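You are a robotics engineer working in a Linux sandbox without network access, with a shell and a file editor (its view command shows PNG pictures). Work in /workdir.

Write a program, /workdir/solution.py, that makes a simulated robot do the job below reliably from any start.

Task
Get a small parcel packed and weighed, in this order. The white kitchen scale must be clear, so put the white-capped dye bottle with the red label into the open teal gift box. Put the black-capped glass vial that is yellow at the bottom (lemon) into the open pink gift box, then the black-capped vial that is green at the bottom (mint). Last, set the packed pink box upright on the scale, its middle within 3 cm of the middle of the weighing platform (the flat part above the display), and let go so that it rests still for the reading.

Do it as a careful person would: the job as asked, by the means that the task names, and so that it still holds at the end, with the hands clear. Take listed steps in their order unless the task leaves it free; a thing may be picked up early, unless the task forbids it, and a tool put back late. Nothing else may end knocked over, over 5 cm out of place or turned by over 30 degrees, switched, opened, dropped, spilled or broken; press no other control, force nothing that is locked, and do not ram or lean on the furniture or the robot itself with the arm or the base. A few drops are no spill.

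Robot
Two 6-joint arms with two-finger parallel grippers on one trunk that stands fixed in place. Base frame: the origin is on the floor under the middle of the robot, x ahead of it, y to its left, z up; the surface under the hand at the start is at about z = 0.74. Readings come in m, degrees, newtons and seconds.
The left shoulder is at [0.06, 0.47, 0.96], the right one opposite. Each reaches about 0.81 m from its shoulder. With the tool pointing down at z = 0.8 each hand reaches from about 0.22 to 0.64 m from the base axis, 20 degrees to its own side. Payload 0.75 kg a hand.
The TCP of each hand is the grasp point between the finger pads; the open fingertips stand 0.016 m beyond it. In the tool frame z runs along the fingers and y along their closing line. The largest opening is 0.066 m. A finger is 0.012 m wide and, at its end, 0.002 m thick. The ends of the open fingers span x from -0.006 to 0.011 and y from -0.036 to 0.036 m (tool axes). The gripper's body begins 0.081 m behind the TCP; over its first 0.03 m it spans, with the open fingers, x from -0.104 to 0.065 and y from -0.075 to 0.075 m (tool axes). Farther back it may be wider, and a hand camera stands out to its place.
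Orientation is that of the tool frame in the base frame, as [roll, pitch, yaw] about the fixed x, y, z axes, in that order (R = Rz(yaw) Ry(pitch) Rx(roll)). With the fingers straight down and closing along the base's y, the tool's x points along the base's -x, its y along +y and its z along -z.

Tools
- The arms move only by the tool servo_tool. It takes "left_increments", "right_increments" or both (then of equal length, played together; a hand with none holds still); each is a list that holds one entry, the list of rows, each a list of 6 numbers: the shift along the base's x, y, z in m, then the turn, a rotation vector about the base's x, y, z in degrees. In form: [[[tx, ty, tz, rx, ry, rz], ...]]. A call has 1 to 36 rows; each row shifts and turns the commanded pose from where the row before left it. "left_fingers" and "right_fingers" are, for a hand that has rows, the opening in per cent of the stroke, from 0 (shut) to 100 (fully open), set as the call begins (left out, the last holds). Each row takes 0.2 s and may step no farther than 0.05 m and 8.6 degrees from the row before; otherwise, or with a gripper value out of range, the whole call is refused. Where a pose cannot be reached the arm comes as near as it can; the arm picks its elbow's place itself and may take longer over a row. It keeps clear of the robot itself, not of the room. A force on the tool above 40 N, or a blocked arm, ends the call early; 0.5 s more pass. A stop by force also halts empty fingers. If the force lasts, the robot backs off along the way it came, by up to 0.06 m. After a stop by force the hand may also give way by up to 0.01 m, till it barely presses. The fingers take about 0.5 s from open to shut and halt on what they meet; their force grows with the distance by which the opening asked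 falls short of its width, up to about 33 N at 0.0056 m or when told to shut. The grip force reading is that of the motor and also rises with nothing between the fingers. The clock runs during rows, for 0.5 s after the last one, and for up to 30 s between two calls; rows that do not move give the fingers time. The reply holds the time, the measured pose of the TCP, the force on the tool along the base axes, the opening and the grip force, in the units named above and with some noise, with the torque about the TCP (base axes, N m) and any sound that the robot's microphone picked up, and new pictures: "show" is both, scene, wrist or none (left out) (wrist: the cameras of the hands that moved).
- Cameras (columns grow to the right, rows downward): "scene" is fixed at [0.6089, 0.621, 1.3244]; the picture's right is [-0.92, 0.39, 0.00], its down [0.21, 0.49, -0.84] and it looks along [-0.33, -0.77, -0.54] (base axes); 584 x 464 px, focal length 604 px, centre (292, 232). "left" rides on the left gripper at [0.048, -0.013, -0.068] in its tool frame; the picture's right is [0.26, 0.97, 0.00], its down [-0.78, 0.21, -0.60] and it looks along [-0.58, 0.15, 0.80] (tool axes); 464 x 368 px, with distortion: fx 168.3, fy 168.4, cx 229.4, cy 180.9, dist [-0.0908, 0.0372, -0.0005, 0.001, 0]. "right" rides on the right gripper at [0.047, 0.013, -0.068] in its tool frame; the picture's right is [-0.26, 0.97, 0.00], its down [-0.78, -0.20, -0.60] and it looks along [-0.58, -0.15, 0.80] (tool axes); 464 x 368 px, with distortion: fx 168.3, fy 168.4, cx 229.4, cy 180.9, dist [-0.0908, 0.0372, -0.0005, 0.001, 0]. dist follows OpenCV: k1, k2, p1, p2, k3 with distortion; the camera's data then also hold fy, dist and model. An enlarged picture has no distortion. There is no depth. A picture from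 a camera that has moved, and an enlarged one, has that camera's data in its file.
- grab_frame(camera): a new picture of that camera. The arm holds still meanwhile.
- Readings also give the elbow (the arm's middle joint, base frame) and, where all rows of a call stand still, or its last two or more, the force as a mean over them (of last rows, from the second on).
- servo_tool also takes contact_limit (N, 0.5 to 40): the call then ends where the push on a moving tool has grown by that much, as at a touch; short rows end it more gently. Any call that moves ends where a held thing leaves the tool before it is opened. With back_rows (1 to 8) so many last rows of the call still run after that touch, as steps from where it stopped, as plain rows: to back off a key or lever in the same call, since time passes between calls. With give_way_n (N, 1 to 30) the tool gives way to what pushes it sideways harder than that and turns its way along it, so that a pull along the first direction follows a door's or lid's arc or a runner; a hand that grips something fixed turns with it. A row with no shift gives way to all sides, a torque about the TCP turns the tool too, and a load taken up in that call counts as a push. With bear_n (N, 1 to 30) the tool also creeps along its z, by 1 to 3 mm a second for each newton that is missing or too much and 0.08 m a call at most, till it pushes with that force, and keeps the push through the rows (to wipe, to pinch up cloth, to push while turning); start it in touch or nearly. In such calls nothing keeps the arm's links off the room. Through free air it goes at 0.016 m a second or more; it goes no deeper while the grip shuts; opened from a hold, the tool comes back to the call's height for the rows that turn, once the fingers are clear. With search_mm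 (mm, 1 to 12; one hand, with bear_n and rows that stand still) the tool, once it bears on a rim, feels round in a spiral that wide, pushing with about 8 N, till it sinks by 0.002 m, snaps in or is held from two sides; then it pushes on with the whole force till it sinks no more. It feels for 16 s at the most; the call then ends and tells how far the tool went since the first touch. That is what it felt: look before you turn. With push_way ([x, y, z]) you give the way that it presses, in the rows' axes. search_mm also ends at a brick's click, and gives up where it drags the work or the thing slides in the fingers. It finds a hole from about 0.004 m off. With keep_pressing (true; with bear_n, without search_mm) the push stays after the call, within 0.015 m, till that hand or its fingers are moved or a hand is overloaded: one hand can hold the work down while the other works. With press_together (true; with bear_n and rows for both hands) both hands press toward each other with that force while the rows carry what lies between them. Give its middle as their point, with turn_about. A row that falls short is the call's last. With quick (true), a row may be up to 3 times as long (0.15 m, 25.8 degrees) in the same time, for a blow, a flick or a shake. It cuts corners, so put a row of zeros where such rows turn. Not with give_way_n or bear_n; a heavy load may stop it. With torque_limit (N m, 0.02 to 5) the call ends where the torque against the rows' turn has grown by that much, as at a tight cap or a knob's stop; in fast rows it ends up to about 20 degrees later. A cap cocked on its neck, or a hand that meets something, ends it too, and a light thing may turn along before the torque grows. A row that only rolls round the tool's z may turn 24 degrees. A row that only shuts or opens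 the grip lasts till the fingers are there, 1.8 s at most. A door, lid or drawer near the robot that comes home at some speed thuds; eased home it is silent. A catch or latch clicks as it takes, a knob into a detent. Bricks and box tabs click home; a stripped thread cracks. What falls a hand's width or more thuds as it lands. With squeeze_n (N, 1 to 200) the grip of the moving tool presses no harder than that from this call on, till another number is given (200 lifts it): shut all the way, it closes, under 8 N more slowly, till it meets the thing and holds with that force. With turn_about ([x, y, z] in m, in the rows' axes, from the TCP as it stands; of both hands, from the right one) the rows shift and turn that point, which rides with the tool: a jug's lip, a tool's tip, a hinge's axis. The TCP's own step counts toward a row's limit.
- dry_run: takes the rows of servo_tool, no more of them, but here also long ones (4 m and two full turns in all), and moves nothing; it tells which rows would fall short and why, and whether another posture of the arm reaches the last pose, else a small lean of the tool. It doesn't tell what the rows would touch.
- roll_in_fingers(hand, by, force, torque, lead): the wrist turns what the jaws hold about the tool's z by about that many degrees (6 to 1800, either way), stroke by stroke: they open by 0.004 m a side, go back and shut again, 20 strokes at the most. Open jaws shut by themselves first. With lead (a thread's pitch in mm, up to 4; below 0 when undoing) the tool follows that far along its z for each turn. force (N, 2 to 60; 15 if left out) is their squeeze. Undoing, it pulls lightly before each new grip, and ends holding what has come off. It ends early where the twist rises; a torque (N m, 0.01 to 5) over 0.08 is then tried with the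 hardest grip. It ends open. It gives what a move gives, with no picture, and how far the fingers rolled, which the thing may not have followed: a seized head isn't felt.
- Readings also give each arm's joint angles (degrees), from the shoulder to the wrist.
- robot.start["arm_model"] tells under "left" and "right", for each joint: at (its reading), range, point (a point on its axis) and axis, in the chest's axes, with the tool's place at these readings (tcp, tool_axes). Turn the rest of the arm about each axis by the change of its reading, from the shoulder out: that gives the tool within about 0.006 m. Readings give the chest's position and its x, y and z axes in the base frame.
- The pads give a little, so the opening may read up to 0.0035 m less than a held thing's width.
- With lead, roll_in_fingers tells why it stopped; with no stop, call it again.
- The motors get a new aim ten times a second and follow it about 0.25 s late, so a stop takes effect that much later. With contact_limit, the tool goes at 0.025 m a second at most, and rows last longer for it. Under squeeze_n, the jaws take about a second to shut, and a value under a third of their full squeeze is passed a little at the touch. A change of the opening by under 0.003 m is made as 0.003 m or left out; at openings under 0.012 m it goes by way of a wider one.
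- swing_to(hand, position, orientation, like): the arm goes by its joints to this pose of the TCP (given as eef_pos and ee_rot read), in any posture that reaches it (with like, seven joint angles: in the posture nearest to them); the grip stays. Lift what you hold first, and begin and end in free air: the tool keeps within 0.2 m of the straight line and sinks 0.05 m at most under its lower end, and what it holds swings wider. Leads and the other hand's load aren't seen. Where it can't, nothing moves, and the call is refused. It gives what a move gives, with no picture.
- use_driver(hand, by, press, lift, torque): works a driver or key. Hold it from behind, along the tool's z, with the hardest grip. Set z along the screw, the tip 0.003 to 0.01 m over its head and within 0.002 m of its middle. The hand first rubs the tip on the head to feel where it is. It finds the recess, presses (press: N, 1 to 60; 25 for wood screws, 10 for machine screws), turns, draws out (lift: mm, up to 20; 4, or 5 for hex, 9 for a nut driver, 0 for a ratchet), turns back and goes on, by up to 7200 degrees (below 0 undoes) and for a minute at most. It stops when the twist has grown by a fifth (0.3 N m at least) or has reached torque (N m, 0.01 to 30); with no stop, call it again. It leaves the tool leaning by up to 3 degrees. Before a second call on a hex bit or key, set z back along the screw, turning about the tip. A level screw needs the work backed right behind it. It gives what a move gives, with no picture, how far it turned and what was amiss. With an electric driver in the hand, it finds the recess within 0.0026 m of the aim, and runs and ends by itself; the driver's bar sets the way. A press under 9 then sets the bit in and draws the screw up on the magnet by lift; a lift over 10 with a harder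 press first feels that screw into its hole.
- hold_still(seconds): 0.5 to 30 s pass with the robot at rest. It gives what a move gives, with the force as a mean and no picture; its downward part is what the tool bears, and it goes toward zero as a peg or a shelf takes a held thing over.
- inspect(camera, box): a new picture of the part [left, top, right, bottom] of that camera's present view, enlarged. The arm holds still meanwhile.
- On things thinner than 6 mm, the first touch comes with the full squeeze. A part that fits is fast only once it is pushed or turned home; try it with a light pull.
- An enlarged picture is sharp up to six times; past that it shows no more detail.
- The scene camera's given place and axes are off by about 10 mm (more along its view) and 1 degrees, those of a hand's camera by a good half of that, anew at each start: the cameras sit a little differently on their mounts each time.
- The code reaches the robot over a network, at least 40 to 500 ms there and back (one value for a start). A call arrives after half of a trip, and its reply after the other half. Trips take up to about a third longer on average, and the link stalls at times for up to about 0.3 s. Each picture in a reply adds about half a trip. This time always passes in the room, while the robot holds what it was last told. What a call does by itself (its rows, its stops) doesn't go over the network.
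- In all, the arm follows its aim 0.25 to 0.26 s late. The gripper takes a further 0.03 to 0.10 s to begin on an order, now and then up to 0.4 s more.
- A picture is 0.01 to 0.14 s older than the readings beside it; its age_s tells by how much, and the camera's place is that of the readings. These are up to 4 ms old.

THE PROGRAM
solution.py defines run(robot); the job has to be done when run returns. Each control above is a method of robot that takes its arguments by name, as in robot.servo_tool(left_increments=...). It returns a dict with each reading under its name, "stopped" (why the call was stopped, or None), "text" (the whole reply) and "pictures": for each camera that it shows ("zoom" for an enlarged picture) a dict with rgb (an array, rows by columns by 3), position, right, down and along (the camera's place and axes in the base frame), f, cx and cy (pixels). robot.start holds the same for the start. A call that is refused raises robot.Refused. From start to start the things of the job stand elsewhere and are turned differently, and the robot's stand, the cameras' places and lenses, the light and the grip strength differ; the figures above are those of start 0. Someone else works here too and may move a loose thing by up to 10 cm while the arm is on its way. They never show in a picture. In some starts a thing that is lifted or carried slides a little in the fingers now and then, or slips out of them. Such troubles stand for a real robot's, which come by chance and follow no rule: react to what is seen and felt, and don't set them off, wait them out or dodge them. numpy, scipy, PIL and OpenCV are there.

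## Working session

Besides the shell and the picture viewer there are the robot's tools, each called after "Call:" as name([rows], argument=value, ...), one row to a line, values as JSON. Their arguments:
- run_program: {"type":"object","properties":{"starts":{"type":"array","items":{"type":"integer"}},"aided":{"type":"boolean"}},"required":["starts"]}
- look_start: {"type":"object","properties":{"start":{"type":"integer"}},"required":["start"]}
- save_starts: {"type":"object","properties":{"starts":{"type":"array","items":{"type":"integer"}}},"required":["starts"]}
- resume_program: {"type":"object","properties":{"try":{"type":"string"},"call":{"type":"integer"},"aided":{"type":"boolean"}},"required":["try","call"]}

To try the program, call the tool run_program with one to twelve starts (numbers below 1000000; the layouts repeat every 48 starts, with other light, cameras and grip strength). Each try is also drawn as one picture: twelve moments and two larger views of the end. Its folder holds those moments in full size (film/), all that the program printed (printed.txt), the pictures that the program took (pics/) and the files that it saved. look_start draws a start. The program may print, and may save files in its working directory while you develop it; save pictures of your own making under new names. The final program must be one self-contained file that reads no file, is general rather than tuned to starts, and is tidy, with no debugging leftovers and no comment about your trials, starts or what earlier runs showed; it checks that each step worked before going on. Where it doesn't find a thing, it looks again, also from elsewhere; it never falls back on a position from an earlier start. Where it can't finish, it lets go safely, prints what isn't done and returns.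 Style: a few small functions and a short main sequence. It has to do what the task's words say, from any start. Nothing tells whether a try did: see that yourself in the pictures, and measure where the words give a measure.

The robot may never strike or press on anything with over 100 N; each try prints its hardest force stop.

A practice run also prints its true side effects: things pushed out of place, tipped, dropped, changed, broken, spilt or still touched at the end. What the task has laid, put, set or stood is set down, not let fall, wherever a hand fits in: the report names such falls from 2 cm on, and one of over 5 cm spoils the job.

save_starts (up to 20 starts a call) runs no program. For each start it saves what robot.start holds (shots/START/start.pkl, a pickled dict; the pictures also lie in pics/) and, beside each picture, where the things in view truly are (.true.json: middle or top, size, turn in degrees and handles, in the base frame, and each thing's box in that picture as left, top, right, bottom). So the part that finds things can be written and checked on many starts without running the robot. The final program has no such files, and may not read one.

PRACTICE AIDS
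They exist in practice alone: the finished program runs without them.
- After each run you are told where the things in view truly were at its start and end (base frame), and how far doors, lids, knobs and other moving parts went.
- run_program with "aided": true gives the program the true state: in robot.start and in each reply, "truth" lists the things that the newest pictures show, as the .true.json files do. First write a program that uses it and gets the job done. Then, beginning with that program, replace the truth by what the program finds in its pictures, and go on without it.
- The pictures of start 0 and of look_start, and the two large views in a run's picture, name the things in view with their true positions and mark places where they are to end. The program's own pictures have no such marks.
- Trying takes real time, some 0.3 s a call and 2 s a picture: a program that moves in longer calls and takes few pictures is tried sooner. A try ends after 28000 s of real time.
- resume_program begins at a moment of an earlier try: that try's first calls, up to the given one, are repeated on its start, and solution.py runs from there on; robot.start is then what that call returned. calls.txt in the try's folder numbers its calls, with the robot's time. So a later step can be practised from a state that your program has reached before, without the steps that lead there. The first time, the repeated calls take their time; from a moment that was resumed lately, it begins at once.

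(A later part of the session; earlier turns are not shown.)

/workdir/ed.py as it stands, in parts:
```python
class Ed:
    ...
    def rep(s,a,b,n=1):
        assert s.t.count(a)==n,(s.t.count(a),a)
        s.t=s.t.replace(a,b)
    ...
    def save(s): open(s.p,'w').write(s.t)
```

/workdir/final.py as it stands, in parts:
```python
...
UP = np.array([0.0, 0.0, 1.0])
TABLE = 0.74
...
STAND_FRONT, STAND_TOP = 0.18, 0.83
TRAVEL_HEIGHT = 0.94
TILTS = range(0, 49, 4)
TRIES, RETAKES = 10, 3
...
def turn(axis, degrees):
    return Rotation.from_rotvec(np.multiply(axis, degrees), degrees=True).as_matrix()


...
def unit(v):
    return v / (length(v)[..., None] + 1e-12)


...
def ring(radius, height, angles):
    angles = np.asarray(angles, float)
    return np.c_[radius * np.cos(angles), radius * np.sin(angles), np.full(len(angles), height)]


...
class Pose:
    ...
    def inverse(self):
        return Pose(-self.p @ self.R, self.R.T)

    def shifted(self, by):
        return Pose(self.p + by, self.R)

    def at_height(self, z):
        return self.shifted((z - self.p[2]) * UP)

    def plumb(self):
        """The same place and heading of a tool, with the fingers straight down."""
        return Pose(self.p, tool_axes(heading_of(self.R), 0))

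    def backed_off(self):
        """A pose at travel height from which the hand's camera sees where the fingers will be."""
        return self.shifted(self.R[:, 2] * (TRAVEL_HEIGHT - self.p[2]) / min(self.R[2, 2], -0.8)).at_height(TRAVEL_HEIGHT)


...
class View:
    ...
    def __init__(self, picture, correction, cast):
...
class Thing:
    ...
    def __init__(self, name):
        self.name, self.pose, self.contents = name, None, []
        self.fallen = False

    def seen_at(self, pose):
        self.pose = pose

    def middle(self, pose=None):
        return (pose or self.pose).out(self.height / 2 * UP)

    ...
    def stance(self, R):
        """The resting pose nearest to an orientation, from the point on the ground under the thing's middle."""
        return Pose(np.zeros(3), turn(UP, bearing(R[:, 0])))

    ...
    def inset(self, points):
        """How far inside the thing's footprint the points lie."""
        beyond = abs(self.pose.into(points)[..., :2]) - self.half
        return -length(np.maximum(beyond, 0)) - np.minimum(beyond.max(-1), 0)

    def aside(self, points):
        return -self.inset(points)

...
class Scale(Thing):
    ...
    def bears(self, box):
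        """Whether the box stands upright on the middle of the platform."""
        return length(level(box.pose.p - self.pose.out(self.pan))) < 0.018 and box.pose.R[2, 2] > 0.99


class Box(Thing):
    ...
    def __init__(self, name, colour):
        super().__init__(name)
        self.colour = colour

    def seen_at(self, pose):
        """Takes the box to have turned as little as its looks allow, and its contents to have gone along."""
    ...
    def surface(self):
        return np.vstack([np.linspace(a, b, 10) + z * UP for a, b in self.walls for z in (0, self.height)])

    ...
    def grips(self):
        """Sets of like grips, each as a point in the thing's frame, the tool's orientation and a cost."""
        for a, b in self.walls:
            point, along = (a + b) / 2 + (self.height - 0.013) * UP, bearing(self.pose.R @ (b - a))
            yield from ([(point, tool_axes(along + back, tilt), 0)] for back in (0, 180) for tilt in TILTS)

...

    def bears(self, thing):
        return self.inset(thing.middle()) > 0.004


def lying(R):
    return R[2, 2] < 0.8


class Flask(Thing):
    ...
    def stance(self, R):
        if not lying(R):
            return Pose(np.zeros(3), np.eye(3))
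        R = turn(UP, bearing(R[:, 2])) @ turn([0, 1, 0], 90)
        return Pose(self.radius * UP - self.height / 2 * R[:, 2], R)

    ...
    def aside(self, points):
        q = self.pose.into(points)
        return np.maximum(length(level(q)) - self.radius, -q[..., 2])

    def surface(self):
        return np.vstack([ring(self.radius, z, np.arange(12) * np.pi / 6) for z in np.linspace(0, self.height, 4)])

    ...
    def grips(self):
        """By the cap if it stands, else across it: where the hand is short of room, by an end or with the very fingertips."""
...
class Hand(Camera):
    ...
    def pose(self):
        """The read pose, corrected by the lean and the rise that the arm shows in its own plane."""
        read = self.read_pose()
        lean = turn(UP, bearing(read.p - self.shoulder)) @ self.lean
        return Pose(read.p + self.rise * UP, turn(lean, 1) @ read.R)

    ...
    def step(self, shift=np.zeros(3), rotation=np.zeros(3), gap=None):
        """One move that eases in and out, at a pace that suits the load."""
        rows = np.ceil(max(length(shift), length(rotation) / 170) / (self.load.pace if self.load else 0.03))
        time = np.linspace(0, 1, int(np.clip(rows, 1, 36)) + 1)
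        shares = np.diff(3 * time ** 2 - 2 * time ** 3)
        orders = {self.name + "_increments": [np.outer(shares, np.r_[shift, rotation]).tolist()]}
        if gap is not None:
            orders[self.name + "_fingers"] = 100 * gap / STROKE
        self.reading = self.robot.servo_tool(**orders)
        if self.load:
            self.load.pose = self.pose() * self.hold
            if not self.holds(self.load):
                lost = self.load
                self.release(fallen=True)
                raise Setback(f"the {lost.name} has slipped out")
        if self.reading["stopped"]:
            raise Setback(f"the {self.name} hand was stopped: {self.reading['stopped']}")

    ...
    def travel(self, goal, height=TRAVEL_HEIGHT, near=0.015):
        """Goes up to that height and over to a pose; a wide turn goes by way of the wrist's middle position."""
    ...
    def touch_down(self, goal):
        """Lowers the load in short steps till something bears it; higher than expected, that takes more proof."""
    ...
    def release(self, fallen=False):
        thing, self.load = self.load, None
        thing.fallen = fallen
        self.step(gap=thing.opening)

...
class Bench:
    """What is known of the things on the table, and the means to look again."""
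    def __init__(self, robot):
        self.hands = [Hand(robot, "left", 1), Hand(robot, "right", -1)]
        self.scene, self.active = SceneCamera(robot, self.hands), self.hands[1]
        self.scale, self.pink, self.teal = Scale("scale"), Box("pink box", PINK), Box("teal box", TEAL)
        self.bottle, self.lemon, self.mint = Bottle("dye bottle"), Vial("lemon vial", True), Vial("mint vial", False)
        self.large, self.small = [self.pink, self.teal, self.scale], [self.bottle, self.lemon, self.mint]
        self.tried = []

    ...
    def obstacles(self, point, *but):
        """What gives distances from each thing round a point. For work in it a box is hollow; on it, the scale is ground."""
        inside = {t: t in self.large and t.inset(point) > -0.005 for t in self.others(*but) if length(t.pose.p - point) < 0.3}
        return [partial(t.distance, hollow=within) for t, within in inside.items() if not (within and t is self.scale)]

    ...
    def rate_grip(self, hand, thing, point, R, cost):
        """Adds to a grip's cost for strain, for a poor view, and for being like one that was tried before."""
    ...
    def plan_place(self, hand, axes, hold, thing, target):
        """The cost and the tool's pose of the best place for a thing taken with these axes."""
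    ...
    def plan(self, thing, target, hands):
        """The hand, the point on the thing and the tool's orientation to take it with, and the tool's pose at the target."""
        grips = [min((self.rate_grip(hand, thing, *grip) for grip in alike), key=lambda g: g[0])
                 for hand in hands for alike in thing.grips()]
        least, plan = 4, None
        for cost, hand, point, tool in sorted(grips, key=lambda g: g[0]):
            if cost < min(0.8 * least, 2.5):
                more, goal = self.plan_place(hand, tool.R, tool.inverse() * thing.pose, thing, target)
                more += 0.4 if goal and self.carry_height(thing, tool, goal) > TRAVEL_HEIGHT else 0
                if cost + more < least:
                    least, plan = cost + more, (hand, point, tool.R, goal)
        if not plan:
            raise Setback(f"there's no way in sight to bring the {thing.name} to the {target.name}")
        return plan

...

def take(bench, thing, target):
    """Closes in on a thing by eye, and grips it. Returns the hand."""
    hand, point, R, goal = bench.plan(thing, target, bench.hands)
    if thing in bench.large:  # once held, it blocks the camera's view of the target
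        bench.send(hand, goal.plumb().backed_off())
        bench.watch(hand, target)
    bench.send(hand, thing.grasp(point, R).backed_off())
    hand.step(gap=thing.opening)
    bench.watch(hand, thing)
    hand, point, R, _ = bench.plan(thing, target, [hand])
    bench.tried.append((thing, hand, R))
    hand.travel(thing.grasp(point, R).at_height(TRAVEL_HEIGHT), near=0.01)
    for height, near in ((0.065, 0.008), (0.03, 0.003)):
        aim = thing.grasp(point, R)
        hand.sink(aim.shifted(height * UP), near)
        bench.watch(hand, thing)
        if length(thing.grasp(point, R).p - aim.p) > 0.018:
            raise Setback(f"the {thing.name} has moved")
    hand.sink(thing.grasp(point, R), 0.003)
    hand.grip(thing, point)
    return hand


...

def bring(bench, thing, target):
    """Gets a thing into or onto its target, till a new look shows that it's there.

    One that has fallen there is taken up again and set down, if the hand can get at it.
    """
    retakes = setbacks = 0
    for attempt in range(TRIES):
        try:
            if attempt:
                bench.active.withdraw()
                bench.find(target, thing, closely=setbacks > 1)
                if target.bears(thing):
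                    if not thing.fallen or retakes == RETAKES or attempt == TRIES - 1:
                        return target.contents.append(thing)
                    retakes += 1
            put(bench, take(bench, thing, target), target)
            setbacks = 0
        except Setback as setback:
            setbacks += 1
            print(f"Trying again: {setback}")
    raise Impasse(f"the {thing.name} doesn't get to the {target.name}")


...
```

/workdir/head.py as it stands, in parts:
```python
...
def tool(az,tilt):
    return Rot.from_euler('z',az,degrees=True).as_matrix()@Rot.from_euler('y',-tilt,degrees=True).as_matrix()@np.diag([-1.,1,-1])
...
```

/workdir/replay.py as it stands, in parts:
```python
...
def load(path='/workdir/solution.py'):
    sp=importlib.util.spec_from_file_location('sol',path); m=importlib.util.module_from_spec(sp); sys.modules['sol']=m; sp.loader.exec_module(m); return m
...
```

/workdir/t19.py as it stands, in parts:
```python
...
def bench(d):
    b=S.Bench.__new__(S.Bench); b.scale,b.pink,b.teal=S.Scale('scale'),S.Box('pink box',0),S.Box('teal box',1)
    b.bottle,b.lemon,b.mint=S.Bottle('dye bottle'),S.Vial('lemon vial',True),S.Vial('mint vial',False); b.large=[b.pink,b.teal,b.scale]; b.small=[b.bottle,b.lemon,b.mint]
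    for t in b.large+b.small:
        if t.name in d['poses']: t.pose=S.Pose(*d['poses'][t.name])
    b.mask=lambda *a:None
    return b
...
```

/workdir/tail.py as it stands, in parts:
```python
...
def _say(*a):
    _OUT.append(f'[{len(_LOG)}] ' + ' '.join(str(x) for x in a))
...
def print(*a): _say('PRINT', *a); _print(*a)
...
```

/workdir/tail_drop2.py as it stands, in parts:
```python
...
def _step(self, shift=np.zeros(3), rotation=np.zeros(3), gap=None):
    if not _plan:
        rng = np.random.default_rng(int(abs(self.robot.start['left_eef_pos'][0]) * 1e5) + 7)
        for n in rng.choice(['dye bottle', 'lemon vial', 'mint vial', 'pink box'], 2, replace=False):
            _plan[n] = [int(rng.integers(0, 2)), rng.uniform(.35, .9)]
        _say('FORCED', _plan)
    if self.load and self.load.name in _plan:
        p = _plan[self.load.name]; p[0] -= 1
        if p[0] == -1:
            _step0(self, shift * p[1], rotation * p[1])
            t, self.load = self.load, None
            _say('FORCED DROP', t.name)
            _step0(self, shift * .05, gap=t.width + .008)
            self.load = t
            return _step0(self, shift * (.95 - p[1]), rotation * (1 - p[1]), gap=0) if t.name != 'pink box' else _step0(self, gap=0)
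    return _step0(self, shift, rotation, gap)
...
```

View /tmp/v.png

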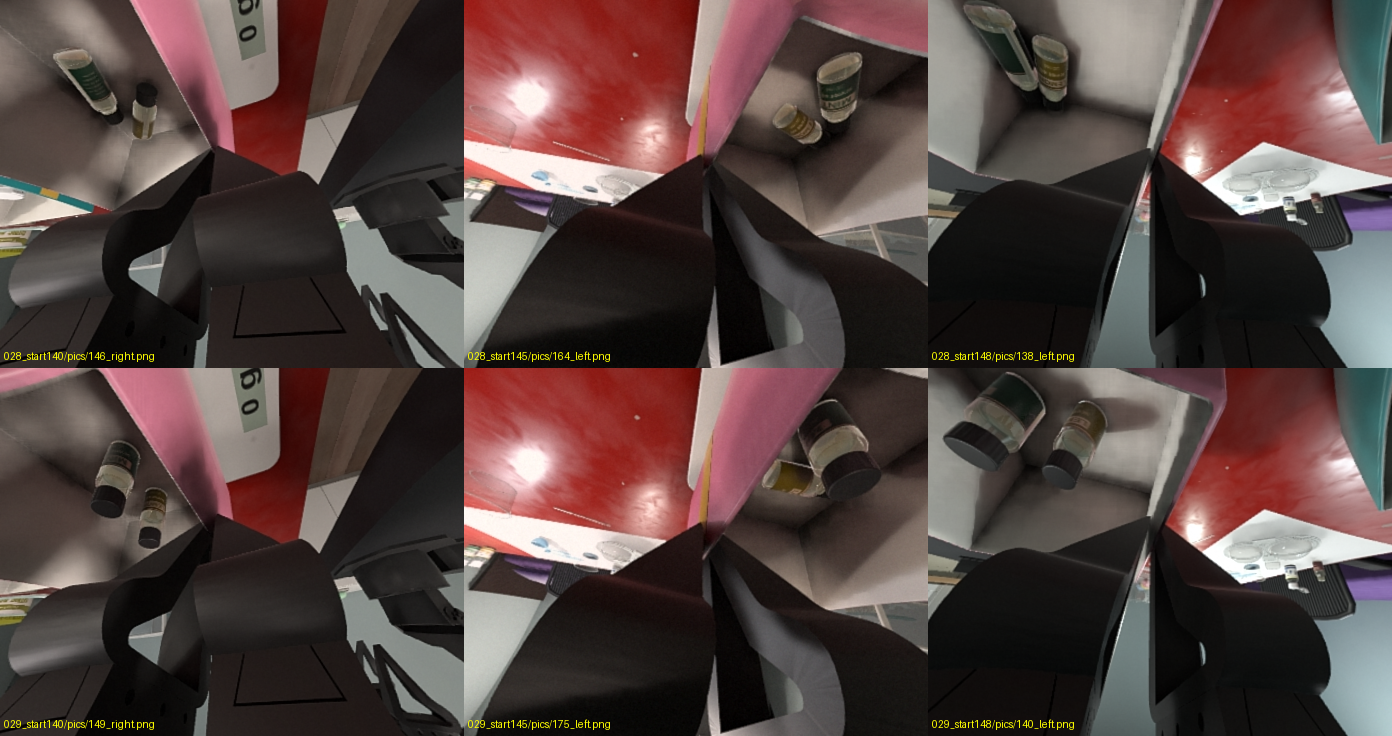

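```bash
cd /workdir && cat > t62.py <<'E'
import pickle,sys,numpy as np,time
import final as F
from final import *
L=pickle.load(open('runs/029_start146/log.pkl','rb'))
class R: start=L[0][2]
b=Bench(R())
def P(x,y,yaw=0,z=TABLE): return Pose(np.array([x,y,z]),turn(UP,yaw))
b.pink.pose=P(.292,-.126,12); b.teal.pose=P(.538,.247,1); b.scale.pose=P(.34,.15,0); b.mint.pose=P(.42,-.23); b.bottle.pose=P(.508,.243,0,TABLE+.004)
for thing in (b.lemon,):
  for wall in (12+90,12):
    for ang in (0,20,45):
        out=[]
        for d in (.012,.019,.025,.03,.035,.04,.047,.055):
            n=turn(UP,wall)[:,0]
            if d< .0105+.03*np.sin(np.radians(ang)): out.append('   -  '); continue
            thing.pose=thing.stance(turn(UP,wall+90+ang)@turn([0,1,0],90)).shifted(b.pink.pose.p+n*(.0655+d))
            g=[min((b.rate_grip(h,thing,*grip) for grip in alike),key=lambda g:g[0])[0] for h in b.hands for alike in thing.grips()]
            out.append(f'{min(g):6.2f}')
        print(thing.name,wall,ang,*out,flush=True)
E
time python t62.py; cat ed.py
```

```text
lemon vial 102 0   2.52   2.54   2.53   2.26   1.46   0.92   0.49   0.41
lemon vial 102 20    -      -     1.63   1.29   1.00   0.76   0.41   0.31
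lemon vial 102 45    -      -      -      -     0.32   0.22   0.16   0.12
lemon vial 12 0   2.53   2.56   2.54   2.27   1.46   0.93   0.50   0.41
lemon vial 12 20    -      -     1.44   1.10   0.89   0.74   0.61   0.58
lemon vial 12 45    -      -      -      -     0.39   0.33   0.25   0.20
class Ed:
    def __init__(s,p='/workdir/final.py'): s.p=p; s.t=open(p).read()
    def rep(s,a,b,n=1):
        assert s.t.count(a)==n,(s.t.count(a),a)
        s.t=s.t.replace(a,b)
    def between(s,a,b,new):
        assert s.t.count(a)==1,(s.t.count(a),a)
        i=s.t.index(a); j=s.t.index(b,i); s.t=s.t[:i]+new+s.t[j:]
    def save(s): open(s.p,'w').write(s.t)
real	2m1.285s
user	2m1.052s
sys	0m0.174s
```

```bash
cd /workdir && python - <<'E'
from ed import Ed
e=Ed()
e.rep('''        super().__init__(name)
        self.colour = colour
''','''        super().__init__(name)
        self.colour, self.set_aside = colour, False
''')
e.rep('''    def bears(self, thing):
        return self.inset(thing.middle()) > 0.004
''','''    def bears(self, thing):
        return self.inset(thing.middle()) > 0.004

    def crowds(self, thing):
        """Whether a thing lies outside along a wall, too close to it for the hand."""
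        return lying(thing.pose.R) and 0.01 < self.aside(thing.pose.out(thing.surface())).max() < thing.opening + 0.008
''')
e.rep('''            self.load.pose = self.pose() * self.hold
''','''            self.load.seen_at(self.pose() * self.hold)
''')
e.rep('''        """The hand, the point on the thing and the tool's orientation to take it with, and the tool's pose at the target."""''',
'''        """The hand, the point on the thing and the tool's orientation to take it with, and the tool's pose at the target, if any."""''')
e.rep('''                more, goal = self.plan_place(hand, tool.R, tool.inverse() * thing.pose, thing, target)
''','''                more, goal = self.plan_place(hand, tool.R, tool.inverse() * thing.pose, thing, target) if target else (0, tool)
''')
e.rep('''f"there's no way in sight to bring the {thing.name} to the {target.name}"''','''f"there's no way in sight to move the {thing.name}"''')
e.rep('''def take(bench, thing, target):''','''def take(bench, thing, target=None):''')
e.rep('''    if thing in bench.large:  # once held, it blocks the camera's view of the target''','''    if target is bench.scale:  # once held, the box blocks the camera's view of it''')
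e.rep('''def bring(bench, thing, target):''','''def make_room(bench, box):
    """Sets a box a little aside, where it keeps farthest from the other things."""
    hand = take(bench, box)
    box.set_aside = True
    shifts = ring(ASIDE, 0, np.arange(24) * np.pi / 12)
    room = bench.room(box.pose.out(box.surface()) + shifts[:, None], bench.obstacles(box.pose.p, box, *box.contents))
    goal = hand.taken_at.shifted(shifts[room.argmax()])
    hand.travel(goal.shifted(0.03 * UP), goal.p[2] + 0.03, near=0.006)
    hand.touch_down(goal)
    hand.release()
    hand.travel(goal.plumb().backed_off())


def bring(bench, thing, target):''')
e.rep('''                    retakes += 1
''','''                    retakes += 1
                elif crowding := [box for box in (bench.pink, bench.teal) if box.crowds(thing) and not box.set_aside]:
                    make_room(bench, crowding[0])
                    continue
''')
e.rep('''TRAVEL_HEIGHT = 0.94
''','''TRAVEL_HEIGHT, ASIDE = 0.94, 0.035
''')
e.save()
E
cat > tail_wall.py <<'E'

# lays one small thing along a wall, outside its box
_put0, _done = put, []
def put(bench, hand, target):
    rng = np.random.default_rng(int(abs(hand.robot.start['left_eef_pos'][0]) * 1e5) + 3)
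    which = rng.choice(['dye bottle', 'lemon vial', 'mint vial'])
    thing = hand.load
    if _done or thing.name != which:
        return _put0(bench, hand, target)
    _done.append(1)
    best = (np.inf,)
    for a, b in Box.walls:
        n = unit(a + b); along = unit(b - a)
        class T:
            pose = target.pose.shifted(target.pose.R @ n * .1)
            @staticmethod
            def spots():
                p = target.pose.out([n * (.0655 + thing.radius + .011) + along * s for s in (-.03, .03)]); p[:, 2] = TABLE
                return p, 5.0 * (bench.scale.inset(p) > -.02)
        c, g = bench.plan_place(hand, hand.taken_at.R, hand.hold, thing, T)
        if g and c < best[0]: best = (c, g, target.pose.R @ along)
    c, goal, along = best
    _say('FORCED WALL', thing.name, round(c, 2), goal.p.round(3))
    hand.travel(goal.at_height(TRAVEL_HEIGHT), near=.005)
    hand.touch_down(goal)
    hand.load = None
    along = along * np.sign(along @ (target.pose.p - goal.p))
    hand.step(gap=thing.width + .012)
    hand.step(along * .035 + .012 * UP)
    hand.load = thing
    hand.step(.06 * UP, gap=0)
_put1 = put
E
cat final.py tail.py tail_wall.py > solution.py && python -m py_compile solution.py && diff final_v7.py final.py; awk 'length>135' final.py | wc -l; awk '{print length}' final_v7.py | sort -n | tail -1
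```

```text
19c19
< TRAVEL_HEIGHT = 0.94
---
> TRAVEL_HEIGHT, ASIDE = 0.94, 0.035
384c384
<         self.colour = colour
---
>         self.colour, self.set_aside = colour, False
439a440,443
>     def crowds(self, thing):
>         """Whether a thing lies outside along a wall, too close to it for the hand."""
>         return lying(thing.pose.R) and 0.01 < self.aside(thing.pose.out(thing.surface())).max() < thing.opening + 0.008
> 
707c711
<             self.load.pose = self.pose() * self.hold
---
>             self.load.seen_at(self.pose() * self.hold)
1069c1073
<         """The hand, the point on the thing and the tool's orientation to take it with, and the tool's pose at the target."""
---
>         """The hand, the point on the thing and the tool's orientation to take it with, and the tool's pose at the target, if any."""
1075c1079
<                 more, goal = self.plan_place(hand, tool.R, tool.inverse() * thing.pose, thing, target)
---
>                 more, goal = self.plan_place(hand, tool.R, tool.inverse() * thing.pose, thing, target) if target else (0, tool)
1080c1084
<             raise Setback(f"there's no way in sight to bring the {thing.name} to the {target.name}")
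---
>             raise Setback(f"there's no way in sight to move the {thing.name}")
1096c1100
< def take(bench, thing, target):
---
> def take(bench, thing, target=None):
1099c1103
<     if thing in bench.large:  # once held, it blocks the camera's view of the target
---
>     if target is bench.scale:  # once held, the box blocks the camera's view of it
1142a1147,1159
> def make_room(bench, box):
>     """Sets a box a little aside, where it keeps farthest from the other things."""
>     hand = take(bench, box)
>     box.set_aside = True
>     shifts = ring(ASIDE, 0, np.arange(24) * np.pi / 12)
>     room = bench.room(box.pose.out(box.surface()) + shifts[:, None], bench.obstacles(box.pose.p, box, *box.contents))
>     goal = hand.taken_at.shifted(shifts[room.argmax()])
>     hand.travel(goal.shifted(0.03 * UP), goal.p[2] + 0.03, near=0.006)
>     hand.touch_down(goal)
>     hand.release()
>     hand.travel(goal.plumb().backed_off())
> 
> 
1157a1175,1177
>                 elif crowding := [box for box in (bench.pink, bench.teal) if box.crowds(thing) and not box.set_aside]:
>                     make_room(bench, crowding[0])
>                     continue
0
134
```

Call:
run_program(starts=[146,152,153,154,155,156], aided=true)

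```text
start 146: the program ran to its end; ended at 286 s after 197 calls; force stops 0; side effects: none; picture: runs/030_start146/film.png
truly, at the start (base frame, m): red dye bottle middle [0.358, 0.15, 0.792], turned -90.0 degrees; gift box middle [0.538, 0.247, 0.788], turned 1.0 degrees; lemon scent vial middle [0.48, 0.02, 0.768], turned -90.0 degrees; gift box middle [0.292, -0.126, 0.788], turned 102.0 degrees; mint scent vial middle [0.42, -0.23, 0.768], turned -90.0 degrees; kitchen scale pan top [0.358, 0.15, 0.758], turned -90.0 degrees; red dye lid middle [0.358, 0.15, 0.833], turned to -0.0 degrees (shut 0.0, open 165.0); bottle cap middle [0.358, 0.15, 0.823], turned -90.0 degrees; vial cap middle [0.42, -0.23, 0.793], turned -90.0 degrees; kitchen scale middle [0.34, 0.15, 0.749], turned -90.0 degrees; kitchen scale tare button middle [0.254, 0.095, 0.759], slid to -0.0 (shut 0.0, open 0.002); vial cap middle [0.48, 0.02, 0.793], turned -90.0 degrees; spare cup middle [0.53, -0.26, 0.763], turned -90.0 degrees; stir stick middle [0.59, -0.14, 0.741], turned 70.0 degrees
truly, at the end (base frame, m): red dye bottle middle [0.519, 0.242, 0.759], turned -91.0 degrees; gift box middle [0.537, 0.248, 0.788], turned 1.0 degrees; lemon scent vial middle [0.35, 0.125, 0.79], turned -70.0 degrees; gift box middle [0.357, 0.138, 0.806], turned 170.0 degrees; mint scent vial middle [0.363, 0.164, 0.79], turned -41.0 degrees; kitchen scale pan top [0.357, 0.153, 0.758], turned -89.0 degrees; vial cap middle [0.363, 0.164, 0.815], turned -41.0 degrees; vial cap middle [0.35, 0.125, 0.815], turned -70.0 degrees; kitchen scale middle [0.339, 0.153, 0.749], turned -89.0 degrees; kitchen scale tare button middle [0.254, 0.097, 0.759], slid to -0.0 (shut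 0.0, open 0.002); measuring jug middle [0.515, -0.525, 0.812], turned -90.0 degrees; spare cup middle [0.515, -0.36, 0.763], turned -90.0 degrees; spare cup middle [0.53, -0.26, 0.763], turned -90.0 degrees
truly, parts that move: red dye lid turns from 0 (shut) to 165 (open) degrees: -0 at the start, -0 to -0 on the way, 0 at the end; kitchen scale tare button slides from 0 (shut) to 2 (open) mm: -0 at the start, -0 to -0 on the way, -0 at the end; mould lid turns from 0 (shut) to 172 (open) degrees: -0 at the start, -0 to -0 on the way, -0 at the end
The parcel is packed and stands on the scale.

start 152: the program ran to its end; ended at 426 s after 338 calls; force stops 0; side effects: none; picture: runs/030_start152/film.png
truly, at the start (base frame, m): red dye bottle middle [0.308, 0.15, 0.792], turned -90.0 degrees; gift box middle [0.519, 0.247, 0.788], turned -38.0 degrees; lemon scent vial middle [0.43, 0.02, 0.768], turned -90.0 degrees; gift box middle [0.309, -0.076, 0.788], turned 113.0 degrees; mint scent vial middle [0.37, -0.23, 0.768], turned -90.0 degrees; kitchen scale pan top [0.308, 0.15, 0.758], turned -90.0 degrees; red dye lid middle [0.308, 0.15, 0.833], turned to -0.0 degrees (shut 0.0, open 165.0); bottle cap middle [0.308, 0.15, 0.823], turned -90.0 degrees; vial cap middle [0.43, 0.02, 0.793], turned -90.0 degrees; vial cap middle [0.37, -0.23, 0.793], turned -90.0 degrees; kitchen scale tare button middle [0.204, 0.095, 0.759], slid to -0.0 (shut 0.0, open 0.002); kitchen scale middle [0.29, 0.15, 0.749], turned -90.0 degrees; spare cup middle [0.48, -0.26, 0.763], turned -90.0 degrees; stir stick middle [0.54, -0.14, 0.741], turned 70.0 degrees
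truly, at the end (base frame, m): red dye bottle middle [0.507, 0.253, 0.778], turned -80.0 degrees; gift box middle [0.519, 0.247, 0.788], turned -38.0 degrees; lemon scent vial middle [0.296, -0.072, 0.772], turned -109.0 degrees; gift box middle [0.307, -0.087, 0.788], turned 114.0 degrees; mint scent vial middle [0.209, -0.073, 0.75], turned -160.0 degrees; kitchen scale pan top [0.308, 0.15, 0.758], turned -90.0 degrees; measuring jug middle [0.465, -0.525, 0.812], turned -90.0 degrees; spare cup middle [0.465, -0.36, 0.763], turned -90.0 degrees; kitchen scale middle [0.29, 0.15, 0.749], turned -90.0 degrees; red dye lid middle [0.507, 0.252, 0.819], turned to -0.0 degrees (shut 0.0, open 165.0); kitchen scale tare button middle [0.204, 0.095, 0.759], slid to -0.0 (shut 0.0, open 0.002); bottle cap middle [0.507, 0.253, 0.809], turned -80.0 degrees; spare cup middle [0.48, -0.26, 0.763], turned -90.0 degrees; vial cap middle [0.296, -0.072, 0.797], turned -109.0 degrees; vial cap middle [0.199, -0.05, 0.749], turned -160.0 degrees
truly, parts that move: red dye lid turns from 0 (shut) to 165 (open) degrees: -0 at the start, -0 to -0 on the way, -0 at the end; kitchen scale tare button slides from 0 (shut) to 2 (open) mm: -0 at the start, -0 to -0 on the way, -0 at the end; mould lid turns from 0 (shut) to 172 (open) degrees: -0 at the start, -0 to -0 on the way, -0 at the end
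Trying again: the mint vial has slipped out
Trying again: the pink box has slipped out
Trying again: there's no way in sight to move the mint vial
Trying again: there's no way in sight to move the mint vial
Trying again: there's no way in sight to move the mint vial
Trying again: there's no way in sight to move the mint vial
Trying again: there's no way in sight to move the mint vial
Trying again: there's no way in sight to move the mint vial
Trying again: there's no way in sight to move the mint vial
Trying again: there's no way in sight to move the mint vial
Stopped, as the mint vial doesn't get to the pink box. Not done: mint vial to pink box; pink box to scale

start 153: the program ran to its end; ended at 191 s after 168 calls; force stops 0; side effects: none; picture: runs/030_start153/film.png
truly, at the start (base frame, m): red dye bottle middle [0.358, 0.15, 0.792], turned -90.0 degrees; gift box middle [0.636, 0.146, 0.788], turned 1.0 degrees; lemon scent vial middle [0.48, 0.02, 0.768], turned -90.0 degrees; gift box middle [0.344, -0.058, 0.788], turned 141.0 degrees; mint scent vial middle [0.42, -0.23, 0.768], turned -90.0 degrees; kitchen scale pan top [0.358, 0.15, 0.758], turned -90.0 degrees; red dye lid middle [0.358, 0.15, 0.833], turned to -0.0 degrees (shut 0.0, open 165.0); bottle cap middle [0.358, 0.15, 0.823], turned -90.0 degrees; kitchen scale middle [0.34, 0.15, 0.749], turned -90.0 degrees; vial cap middle [0.42, -0.23, 0.793], turned -90.0 degrees; kitchen scale tare button middle [0.254, 0.095, 0.759], slid to -0.0 (shut 0.0, open 0.002); vial cap middle [0.48, 0.02, 0.793], turned -90.0 degrees; spare cup middle [0.53, -0.26, 0.763], turned -90.0 degrees; stir stick middle [0.59, -0.14, 0.741], turned 70.0 degrees; spare cup middle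 [0.515, -0.36, 0.763], turned -90.0 degrees
truly, at the end (base frame, m): red dye bottle middle [0.652, 0.153, 0.778], turned -67.0 degrees; gift box middle [0.646, 0.148, 0.788], turned 1.0 degrees; lemon scent vial middle [0.353, 0.163, 0.79], turned -36.0 degrees; gift box middle [0.354, 0.153, 0.806], turned 170.0 degrees; mint scent vial middle [0.343, 0.131, 0.79], turned -51.0 degrees; kitchen scale pan top [0.358, 0.15, 0.758], turned -90.0 degrees; vial cap middle [0.353, 0.163, 0.815], turned -36.0 degrees; vial cap middle [0.343, 0.131, 0.815], turned -51.0 degrees; kitchen scale middle [0.34, 0.15, 0.749], turned -90.0 degrees; kitchen scale tare button middle [0.254, 0.095, 0.759], slid to -0.0 (shut 0.0, open 0.002); measuring jug middle [0.515, -0.525, 0.812], turned -90.0 degrees; spare cup middle [0.515, -0.36, 0.763], turned -90.0 degrees; spare cup middle [0.53, -0.26, 0.763], turned -90.0 degrees
truly, parts that move: red dye lid turns from 0 (shut) to 165 (open) degrees: -0 at the start, -0 to 0.5 on the way, -0 at the end; kitchen scale tare button slides from 0 (shut) to 2 (open) mm: -0 at the start, -0 to -0 on the way, -0 at the end; mould lid turns from 0 (shut) to 172 (open) degrees: -0 at the start, -0 to -0 on the way, -0 at the end
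Trying again: the dye bottle has slipped out
The parcel is packed and stands on the scale.

start 154: the program ran to its end; ended at 272 s after 197 calls; force stops 0; side effects: none; picture: runs/030_start154/film.png
truly, at the start (base frame, m): red dye bottle middle [0.358, 0.15, 0.792], turned -90.0 degrees; gift box middle [0.681, 0.149, 0.788], turned 173.0 degrees; lemon scent vial middle [0.48, 0.02, 0.768], turned -90.0 degrees; gift box middle [0.371, -0.052, 0.788], turned 96.0 degrees; mint scent vial middle [0.42, -0.23, 0.768], turned -90.0 degrees; kitchen scale pan top [0.358, 0.15, 0.758], turned -90.0 degrees; red dye lid middle [0.358, 0.15, 0.833], turned to -0.0 degrees (shut 0.0, open 165.0); bottle cap middle [0.358, 0.15, 0.823], turned -90.0 degrees; kitchen scale middle [0.34, 0.15, 0.749], turned -90.0 degrees; kitchen scale tare button middle [0.254, 0.095, 0.759], slid to -0.0 (shut 0.0, open 0.002); vial cap middle [0.42, -0.23, 0.793], turned -90.0 degrees; vial cap middle [0.48, 0.02, 0.793], turned -90.0 degrees
truly, at the end (base frame, m): red dye bottle middle [0.689, 0.161, 0.778], turned -116.0 degrees; gift box middle [0.681, 0.151, 0.788], turned 172.0 degrees; lemon scent vial middle [0.353, 0.162, 0.79], turned -88.0 degrees; gift box middle [0.359, 0.152, 0.806], turned 99.0 degrees; mint scent vial middle [0.365, 0.128, 0.79], turned -27.0 degrees; kitchen scale pan top [0.358, 0.15, 0.758], turned -90.0 degrees; vial cap middle [0.353, 0.162, 0.815], turned -88.0 degrees; vial cap middle [0.365, 0.128, 0.815], turned -27.0 degrees; kitchen scale middle [0.34, 0.15, 0.749], turned -90.0 degrees; kitchen scale tare button middle [0.254, 0.095, 0.759], slid to -0.0 (shut 0.0, open 0.002); measuring jug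 middle [0.515, -0.525, 0.812], turned -90.0 degrees; spare cup middle [0.515, -0.36, 0.763], turned -90.0 degrees; spare cup middle [0.53, -0.26, 0.763], turned -90.0 degrees
truly, parts that move: red dye lid turns from 0 (shut) to 165 (open) degrees: -0 at the start, -0 to 0.1 on the way, -0 at the end; kitchen scale tare button slides from 0 (shut) to 2 (open) mm: -0 at the start, -0 to -0 on the way, -0 at the end; mould lid turns from 0 (shut) to 172 (open) degrees: -0 at the start, -0 to -0 on the way, -0 at the end
The parcel is packed and stands on the scale.

start 155: the program ran to its end; ended at 404 s after 239 calls; force stops 0; side effects: none; picture: runs/030_start155/film.png
truly, at the start (base frame, m): red dye bottle middle [0.408, 0.1, 0.792], turned -90.0 degrees; gift box middle [0.626, 0.156, 0.788], turned 57.0 degrees; lemon scent vial middle [0.53, -0.03, 0.768], turned -90.0 degrees; gift box middle [0.371, -0.11, 0.788], turned -71.0 degrees; mint scent vial middle [0.47, -0.28, 0.768], turned -90.0 degrees; kitchen scale pan top [0.408, 0.1, 0.758], turned -90.0 degrees; red dye lid middle [0.408, 0.1, 0.833], turned to -0.0 degrees (shut 0.0, open 165.0); bottle cap middle [0.408, 0.1, 0.823], turned -90.0 degrees; vial cap middle [0.47, -0.28, 0.793], turned -90.0 degrees; kitchen scale tare button middle [0.304, 0.045, 0.759], slid to -0.0 (shut 0.0, open 0.002); kitchen scale middle [0.39, 0.1, 0.749], turned -90.0 degrees; vial cap middle [0.53, -0.03, 0.793], turned -90.0 degrees; spare cup middle [0.58, -0.31, 0.763], turned -90.0 degrees; stir stick middle [0.64, -0.19, 0.741], turned 70.0 degrees
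truly, at the end (base frame, m): red dye bottle middle [0.611, 0.159, 0.778], turned -49.0 degrees; gift box middle [0.626, 0.156, 0.788], turned 56.0 degrees; lemon scent vial middle [0.412, 0.1, 0.79], turned -44.0 degrees; gift box middle [0.41, 0.098, 0.806], turned -11.0 degrees; mint scent vial middle [0.39, 0.085, 0.772], turned -1.0 degrees; kitchen scale pan top [0.408, 0.1, 0.758], turned -90.0 degrees; vial cap middle [0.412, 0.1, 0.815], turned -44.0 degrees; kitchen scale middle [0.39, 0.1, 0.749], turned -90.0 degrees; kitchen scale tare button middle [0.304, 0.045, 0.759], slid to -0.0 (shut 0.0, open 0.002); spare cup middle [0.565, -0.41, 0.763], turned -90.0 degrees
truly, parts that move: red dye lid turns from 0 (shut) to 165 (open) degrees: -0 at the start, -0 to -0 on the way, -0 at the end; kitchen scale tare button slides from 0 (shut) to 2 (open) mm: -0 at the start, -0 to -0 on the way, -0 at the end; mould lid turns from 0 (shut) to 172 (open) degrees: -0 at the start, -0 to -0 on the way, -0 at the end; lamp head turns from 0 (shut) to 45 (open) degrees: 0.2 at the start, 0.2 to 0.2 on the way, 0.2 at the end
Trying again: the mint vial has slipped out
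The parcel is packed and stands on the scale.

start 156: the program ran to its end; ended at 318 s after 237 calls; force stops 0; side effects: none; picture: runs/030_start156/film.png
truly, at the start (base frame, m): red dye bottle middle [0.358, 0.2, 0.792], turned -90.0 degrees; gift box middle [0.637, 0.189, 0.788], turned -83.0 degrees; lemon scent vial middle [0.48, 0.07, 0.768], turned -90.0 degrees; gift box middle [0.331, -0.041, 0.788], turned 137.0 degrees; mint scent vial middle [0.42, -0.18, 0.768], turned -90.0 degrees; kitchen scale pan top [0.358, 0.2, 0.758], turned -90.0 degrees; red dye lid middle [0.358, 0.2, 0.833], turned to -0.0 degrees (shut 0.0, open 165.0); bottle cap middle [0.358, 0.2, 0.823], turned -90.0 degrees; vial cap middle [0.42, -0.18, 0.793], turned -90.0 degrees; kitchen scale tare button middle [0.254, 0.145, 0.759], slid to -0.0 (shut 0.0, open 0.002); kitchen scale middle [0.34, 0.2, 0.749], turned -90.0 degrees; vial cap middle [0.48, 0.07, 0.793], turned -90.0 degrees; spare cup middle [0.53, -0.21, 0.763], turned -90.0 degrees
truly, at the end (base frame, m): red dye bottle middle [0.631, 0.189, 0.778], turned -100.0 degrees; gift box middle [0.637, 0.189, 0.788], turned -83.0 degrees; lemon scent vial middle [0.364, 0.204, 0.79], turned -116.0 degrees; gift box middle [0.366, 0.196, 0.806], turned 107.0 degrees; mint scent vial middle [0.386, 0.186, 0.772], turned -69.0 degrees; vial cap middle [0.364, 0.204, 0.815], turned -116.0 degrees; kitchen scale middle [0.34, 0.2, 0.749], turned -90.0 degrees; kitchen scale tare button middle [0.254, 0.145, 0.759], slid to -0.0 (shut 0.0, open 0.002); vial cap middle [0.409, 0.196, 0.771], turned -69.0 degrees; measuring jug middle [0.515, -0.475, 0.812], turned -90.0 degrees
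truly, parts that move: red dye lid turns from 0 (shut) to 165 (open) degrees: -0 at the start, -0 to -0 on the way, -0 at the end; kitchen scale tare button slides from 0 (shut) to 2 (open) mm: -0 at the start, -0 to -0 on the way, -0 at the end; mould lid turns from 0 (shut) to 172 (open) degrees: -0 at the start, -0 to -0 on the way, -0 at the end
Trying again: the mint vial has slipped out
The parcel is packed and stands on the scale.
```

```bash
cd /workdir && for s in 146 152 153 154 155 156; do echo == $s; grep -E 'FORCED|PRINT|GRIP|TOUCH|PLAN|TRUTH moved' runs/030_start$s/dev.txt | cut -c1-125 | awk '/FORCED/{f=1} f' | head -24; done
```

```text
== 146
[25] FORCED WALL dye bottle 0.54 [0.51  0.155 0.813]
[33] TOUCH dye bottle [ 0.1 -0.2  2.5]
[35] TRUTH moved dye bottle [0.508, 0.156, 0.774] -> [0.527, 0.154, 0.776] [0.736, 0.816] 29
[45] TOUCH dye bottle [ 1.3 -2.4  5. ]
[46] TRUTH moved dye bottle [0.347, 0.138, 0.794] -> [0.377, 0.138, 0.773] [0.757, 0.789] 91
[54] PLAN dye bottle left head4 tilt17 20.6s
[58] PLAN dye bottle left head4 tilt16 20.7s
[71] TRUTH moved dye bottle [0.377, 0.138, 0.773] -> [0.375, 0.135, 0.773] [0.756, 0.79] 91
[71] TRUTH moved scale [0.34, 0.15, 0.749] -> [0.339, 0.153, 0.749] [0.74, 0.758] 0
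[71] GRIP dye bottle 0.0284 [ 2.8  3.3 11.8]
[92] TOUCH dye bottle [  3.6   0.4 -19.4]
[93] TRUTH moved dye bottle [0.519, 0.243, 0.763] -> [0.52, 0.241, 0.759] [0.743, 0.775] 91
[96] PLAN lemon vial left head-60 tilt28 2.4s
[100] PLAN lemon vial left head-36 tilt28 1.4s
[109] GRIP lemon vial 0.0185 [ 3.6 -1.3  7.2]
[122] TOUCH lemon vial [-1.3 -0.2  0.7]
[127] PLAN mint vial right head36 tilt4 1.4s
[133] PLAN mint vial right head36 tilt4 1.2s
[142] GRIP mint vial 0.0195 [ 0.9 -0.9  6.3]
[155] TOUCH mint vial [ 2.1  0.  -4. ]
[159] PLAN pink box left head-77 tilt28 0.2s
[165] PLAN pink box left head-77 tilt28 0.1s
[174] TRUTH moved lemon vial [0.277, -0.124, 0.772] -> [0.274, -0.124, 0.772] [0.744, 0.799] 0
[174] TRUTH moved pink box [0.291, -0.125, 0.788] -> [0.288, -0.126, 0.788] [0.74, 0.837] 0
== 152
[82] FORCED WALL mint vial 1.45 [ 0.241 -0.131  0.801]
[92] TOUCH mint vial [-0.5  1.5 -1.5]
[94] TRUTH moved mint vial [0.232, -0.124, 0.768] -> [0.224, -0.106, 0.767] [0.738, 0.797] 38
[96] PRINT Trying again: the mint vial has slipped out
[108] PLAN pink box right head22 tilt0 0.1s
[111] PLAN pink box right head22 tilt0 0.0s
[118] GRIP pink box 0.0021 [ 2.7 -0.2  7.7]
[120] PRINT Trying again: the pink box has slipped out
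[146] PRINT Trying again: there's no way in sight to move the mint vial
[177] PRINT Trying again: there's no way in sight to move the mint vial
[206] PRINT Trying again: there's no way in sight to move the mint vial
[235] PRINT Trying again: there's no way in sight to move the mint vial
[261] PRINT Trying again: there's no way in sight to move the mint vial
[284] PRINT Trying again: there's no way in sight to move the mint vial
[311] PRINT Trying again: there's no way in sight to move the mint vial
[337] PRINT Trying again: there's no way in sight to move the mint vial
[337] PRINT Stopped, as the mint vial doesn't get to the pink box. Not done: mint vial to pink box; pink box to scale
== 153
[23] FORCED WALL dye bottle 0.4 [0.542 0.097 0.817]
[33] TOUCH dye bottle [0.9 0.5 0.8]
[35] TRUTH moved dye bottle [0.549, 0.103, 0.774] -> [0.555, 0.132, 0.776] [0.739, 0.813] 14
[36] TRUTH moved teal box [0.636, 0.146, 0.788] -> [0.646, 0.148, 0.788] [0.74, 0.837] 0
[37] PRINT Trying again: the dye bottle has slipped out
[40] PLAN dye bottle left head0 tilt32 0.7s
[44] PLAN dye bottle left head0 tilt36 0.7s
[51] GRIP dye bottle 0.022 [ 3.1 -0.2  7.2]
[65] TOUCH dye bottle [2.7 0.1 2.8]
[70] PLAN lemon vial left head-48 tilt20 1.5s
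[74] PLAN lemon vial left head-48 tilt24 1.1s
[82] GRIP lemon vial 0.02 [ 0.  -0.4  5.1]
[96] TOUCH lemon vial [ 0.8 -0.6 -5.4]
[101] PLAN mint vial right head36 tilt4 1.3s
[106] PLAN mint vial right head36 tilt0 1.2s
[114] GRIP mint vial 0.0171 [ 2.  -1.1  8.8]
[124] TOUCH mint vial [-0.5  1.2 -0.5]
[128] PLAN pink box left head-42 tilt20 0.1s
[137] PLAN pink box left head-41 tilt16 0.0s
[146] TRUTH moved lemon vial [0.347, -0.049, 0.772] -> [0.348, -0.047, 0.772] [0.744, 0.799] 0
[146] TRUTH moved pink box [0.344, -0.058, 0.788] -> [0.345, -0.056, 0.788] [0.74, 0.837] 0
[146] TRUTH moved mint vial [0.323, -0.072, 0.772] -> [0.324, -0.07, 0.772] [0.744, 0.799] 0
[146] GRIP pink box 0.002 [2.1 1.  6.2]
[163] TOUCH pink box [ 3.2 -0.3  3.4]
== 154
[24] FORCED WALL dye bottle 0.89 [0.596 0.128 0.816]
[36] TOUCH dye bottle [ 1.9 -1.7  4.1]
[38] TRUTH moved dye bottle [0.598, 0.131, 0.774] -> [0.595, 0.163, 0.776] [0.738, 0.814] 17
[55] TOUCH dye bottle [ -2.6  -1.1 -17.5]
[56] TRUTH moved dye bottle [0.355, 0.151, 0.794] -> [0.348, 0.153, 0.792] [0.758, 0.826] 0
[72] PLAN dye bottle left head12 tilt44 0.7s
[77] PLAN dye bottle left head12 tilt44 0.6s
[86] GRIP dye bottle 0.0218 [1.1 0.4 5.9]
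[100] TOUCH dye bottle [ 1.4  1.8 -1.2]
[105] PLAN lemon vial left head-60 tilt24 1.2s
[109] PLAN lemon vial left head-84 tilt24 1.4s
[111] TRUTH moved pink box [0.371, -0.052, 0.788] -> [0.311, -0.05, 0.788] [0.74, 0.837] 0
[112] TRUTH moved pink box [0.311, -0.05, 0.788] -> [0.291, -0.05, 0.788] [0.74, 0.837] 0
[116] GRIP lemon vial 0.0196 [0.8 0.9 6.2]
[129] TOUCH lemon vial [-0.4  0.6 -4.1]
[131] TRUTH moved lemon vial [0.287, -0.039, 0.772] -> [0.287, -0.037, 0.772] [0.744, 0.799] 0
[131] TRUTH moved pink box [0.291, -0.05, 0.788] -> [0.291, -0.048, 0.788] [0.74, 0.837] 0
[134] PLAN mint vial right head36 tilt0 1.4s
[139] PLAN mint vial right head36 tilt4 1.4s
[145] GRIP mint vial 0.0174 [ 3.9 -0.4  8.4]
[160] TOUCH mint vial [-0.6  0.5 -3.6]
[164] PLAN pink box left head-82 tilt12 0.1s
[170] PLAN pink box left head-83 tilt12 0.1s
[177] GRIP pink box 0.0022 [ 2.3 -0.3  9.8]
== 155
[84] FORCED WALL mint vial 1.3 [ 0.334 -0.029  0.8  ]
[96] TOUCH mint vial [-2.   0.9 -4.9]
[98] TRUTH moved mint vial [0.329, -0.029, 0.768] -> [0.35, -0.029, 0.767] [0.738, 0.796] 40
[111] TOUCH mint vial [6.2 1.6 1.8]
[112] TRUTH moved mint vial [0.468, -0.265, 0.766] -> [0.489, -0.271, 0.75] [0.736, 0.764] 91
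[120] PLAN mint vial right head81 tilt24 59.4s
[124] PLAN mint vial right head82 tilt24 61.6s
[135] TRUTH moved mint vial [0.489, -0.271, 0.75] -> [0.491, -0.267, 0.75] [0.735, 0.766] 92
[135] GRIP mint vial 0.0187 [1.3 0.8 8.4]
[137] PRINT Trying again: the mint vial has slipped out
[149] PLAN mint vial right head71 tilt6 53.5s
[153] PLAN mint vial right head71 tilt6 52.9s
[160] TRUTH moved mint vial [0.475, -0.291, 0.75] -> [0.477, -0.289, 0.75] [0.736, 0.765] 91
[160] GRIP mint vial 0.0185 [ 0.5 -0.1  9.1]
[167] TRUTH moved lemon vial [0.375, -0.109, 0.772] -> [0.376, -0.111, 0.772] [0.744, 0.801] 4
[171] TRUTH moved lemon vial [0.377, -0.113, 0.773] -> [0.378, -0.115, 0.773] [0.743, 0.803] 13
[173] TRUTH moved lemon vial [0.378, -0.114, 0.773] -> [0.379, -0.116, 0.773] [0.742, 0.804] 16
[174] TOUCH mint vial [-0.  -0.4 -3.9]
[175] TRUTH moved lemon vial [0.379, -0.115, 0.773] -> [0.376, -0.108, 0.772] [0.744, 0.8] 0
[175] TRUTH moved pink box [0.371, -0.11, 0.788] -> [0.372, -0.108, 0.788] [0.74, 0.837] 0
[175] TRUTH moved mint vial [0.35, -0.1, 0.759] -> [0.351, -0.097, 0.754] [0.739, 0.768] 91
[176] TRUTH moved lemon vial [0.376, -0.108, 0.772] -> [0.375, -0.11, 0.772] [0.744, 0.799] 0
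[201] PLAN pink box left head-75 tilt32 0.2s
[208] PLAN pink box left head-66 tilt32 0.0s
== 156
[82] FORCED WALL mint vial 1.69 [ 0.249 -0.009  0.8  ]
[92] TOUCH mint vial [-0.9 -0.4 -0.6]
[94] TRUTH moved mint vial [0.246, -0.003, 0.768] -> [0.261, 0.011, 0.767] [0.736, 0.797] 41
[96] PRINT Trying again: the mint vial has slipped out
[104] PLAN pink box right head46 tilt8 0.1s
[107] PLAN pink box right head46 tilt8 0.0s
[114] TRUTH moved lemon vial [0.326, -0.036, 0.772] -> [0.328, -0.038, 0.772] [0.744, 0.8] 0
[114] TRUTH moved pink box [0.331, -0.041, 0.788] -> [0.333, -0.043, 0.789] [0.74, 0.838] 0
[114] GRIP pink box 0.0021 [ 1.4 -0.5  6.1]
[133] TOUCH pink box [3.5 2.5 1.4]
[134] TRUTH moved lemon vial [0.358, -0.06, 0.774] -> [0.359, -0.059, 0.772] [0.744, 0.799] 0
[134] TRUTH moved pink box [0.363, -0.064, 0.79] -> [0.364, -0.064, 0.788] [0.74, 0.837] 0
[138] PLAN mint vial right head45 tilt14 53.9s
[142] PLAN mint vial right head27 tilt14 20.0s
[152] TRUTH moved mint vial [0.256, 0.003, 0.75] -> [0.253, 0.003, 0.75] [0.736, 0.764] 91
[152] GRIP mint vial 0.0179 [ 2.9  0.8 11.8]
[171] TOUCH mint vial [ -0.3   0.5 -16.7]
[172] TRUTH moved lemon vial [0.357, -0.06, 0.772] -> [0.353, -0.056, 0.773] [0.743, 0.803] 13
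[172] TRUTH moved mint vial [0.387, -0.066, 0.76] -> [0.387, -0.064, 0.754] [0.74, 0.768] 91
[173] TRUTH moved lemon vial [0.353, -0.056, 0.773] -> [0.359, -0.06, 0.772] [0.744, 0.799] 0
[202] PLAN pink box left head-45 tilt24 0.1s
[209] PLAN pink box left head-47 tilt20 0.1s
[217] GRIP pink box 0.0021 [2.  0.3 5.1]
[232] TOUCH pink box [ 1.4 -1.9  8.7]
```

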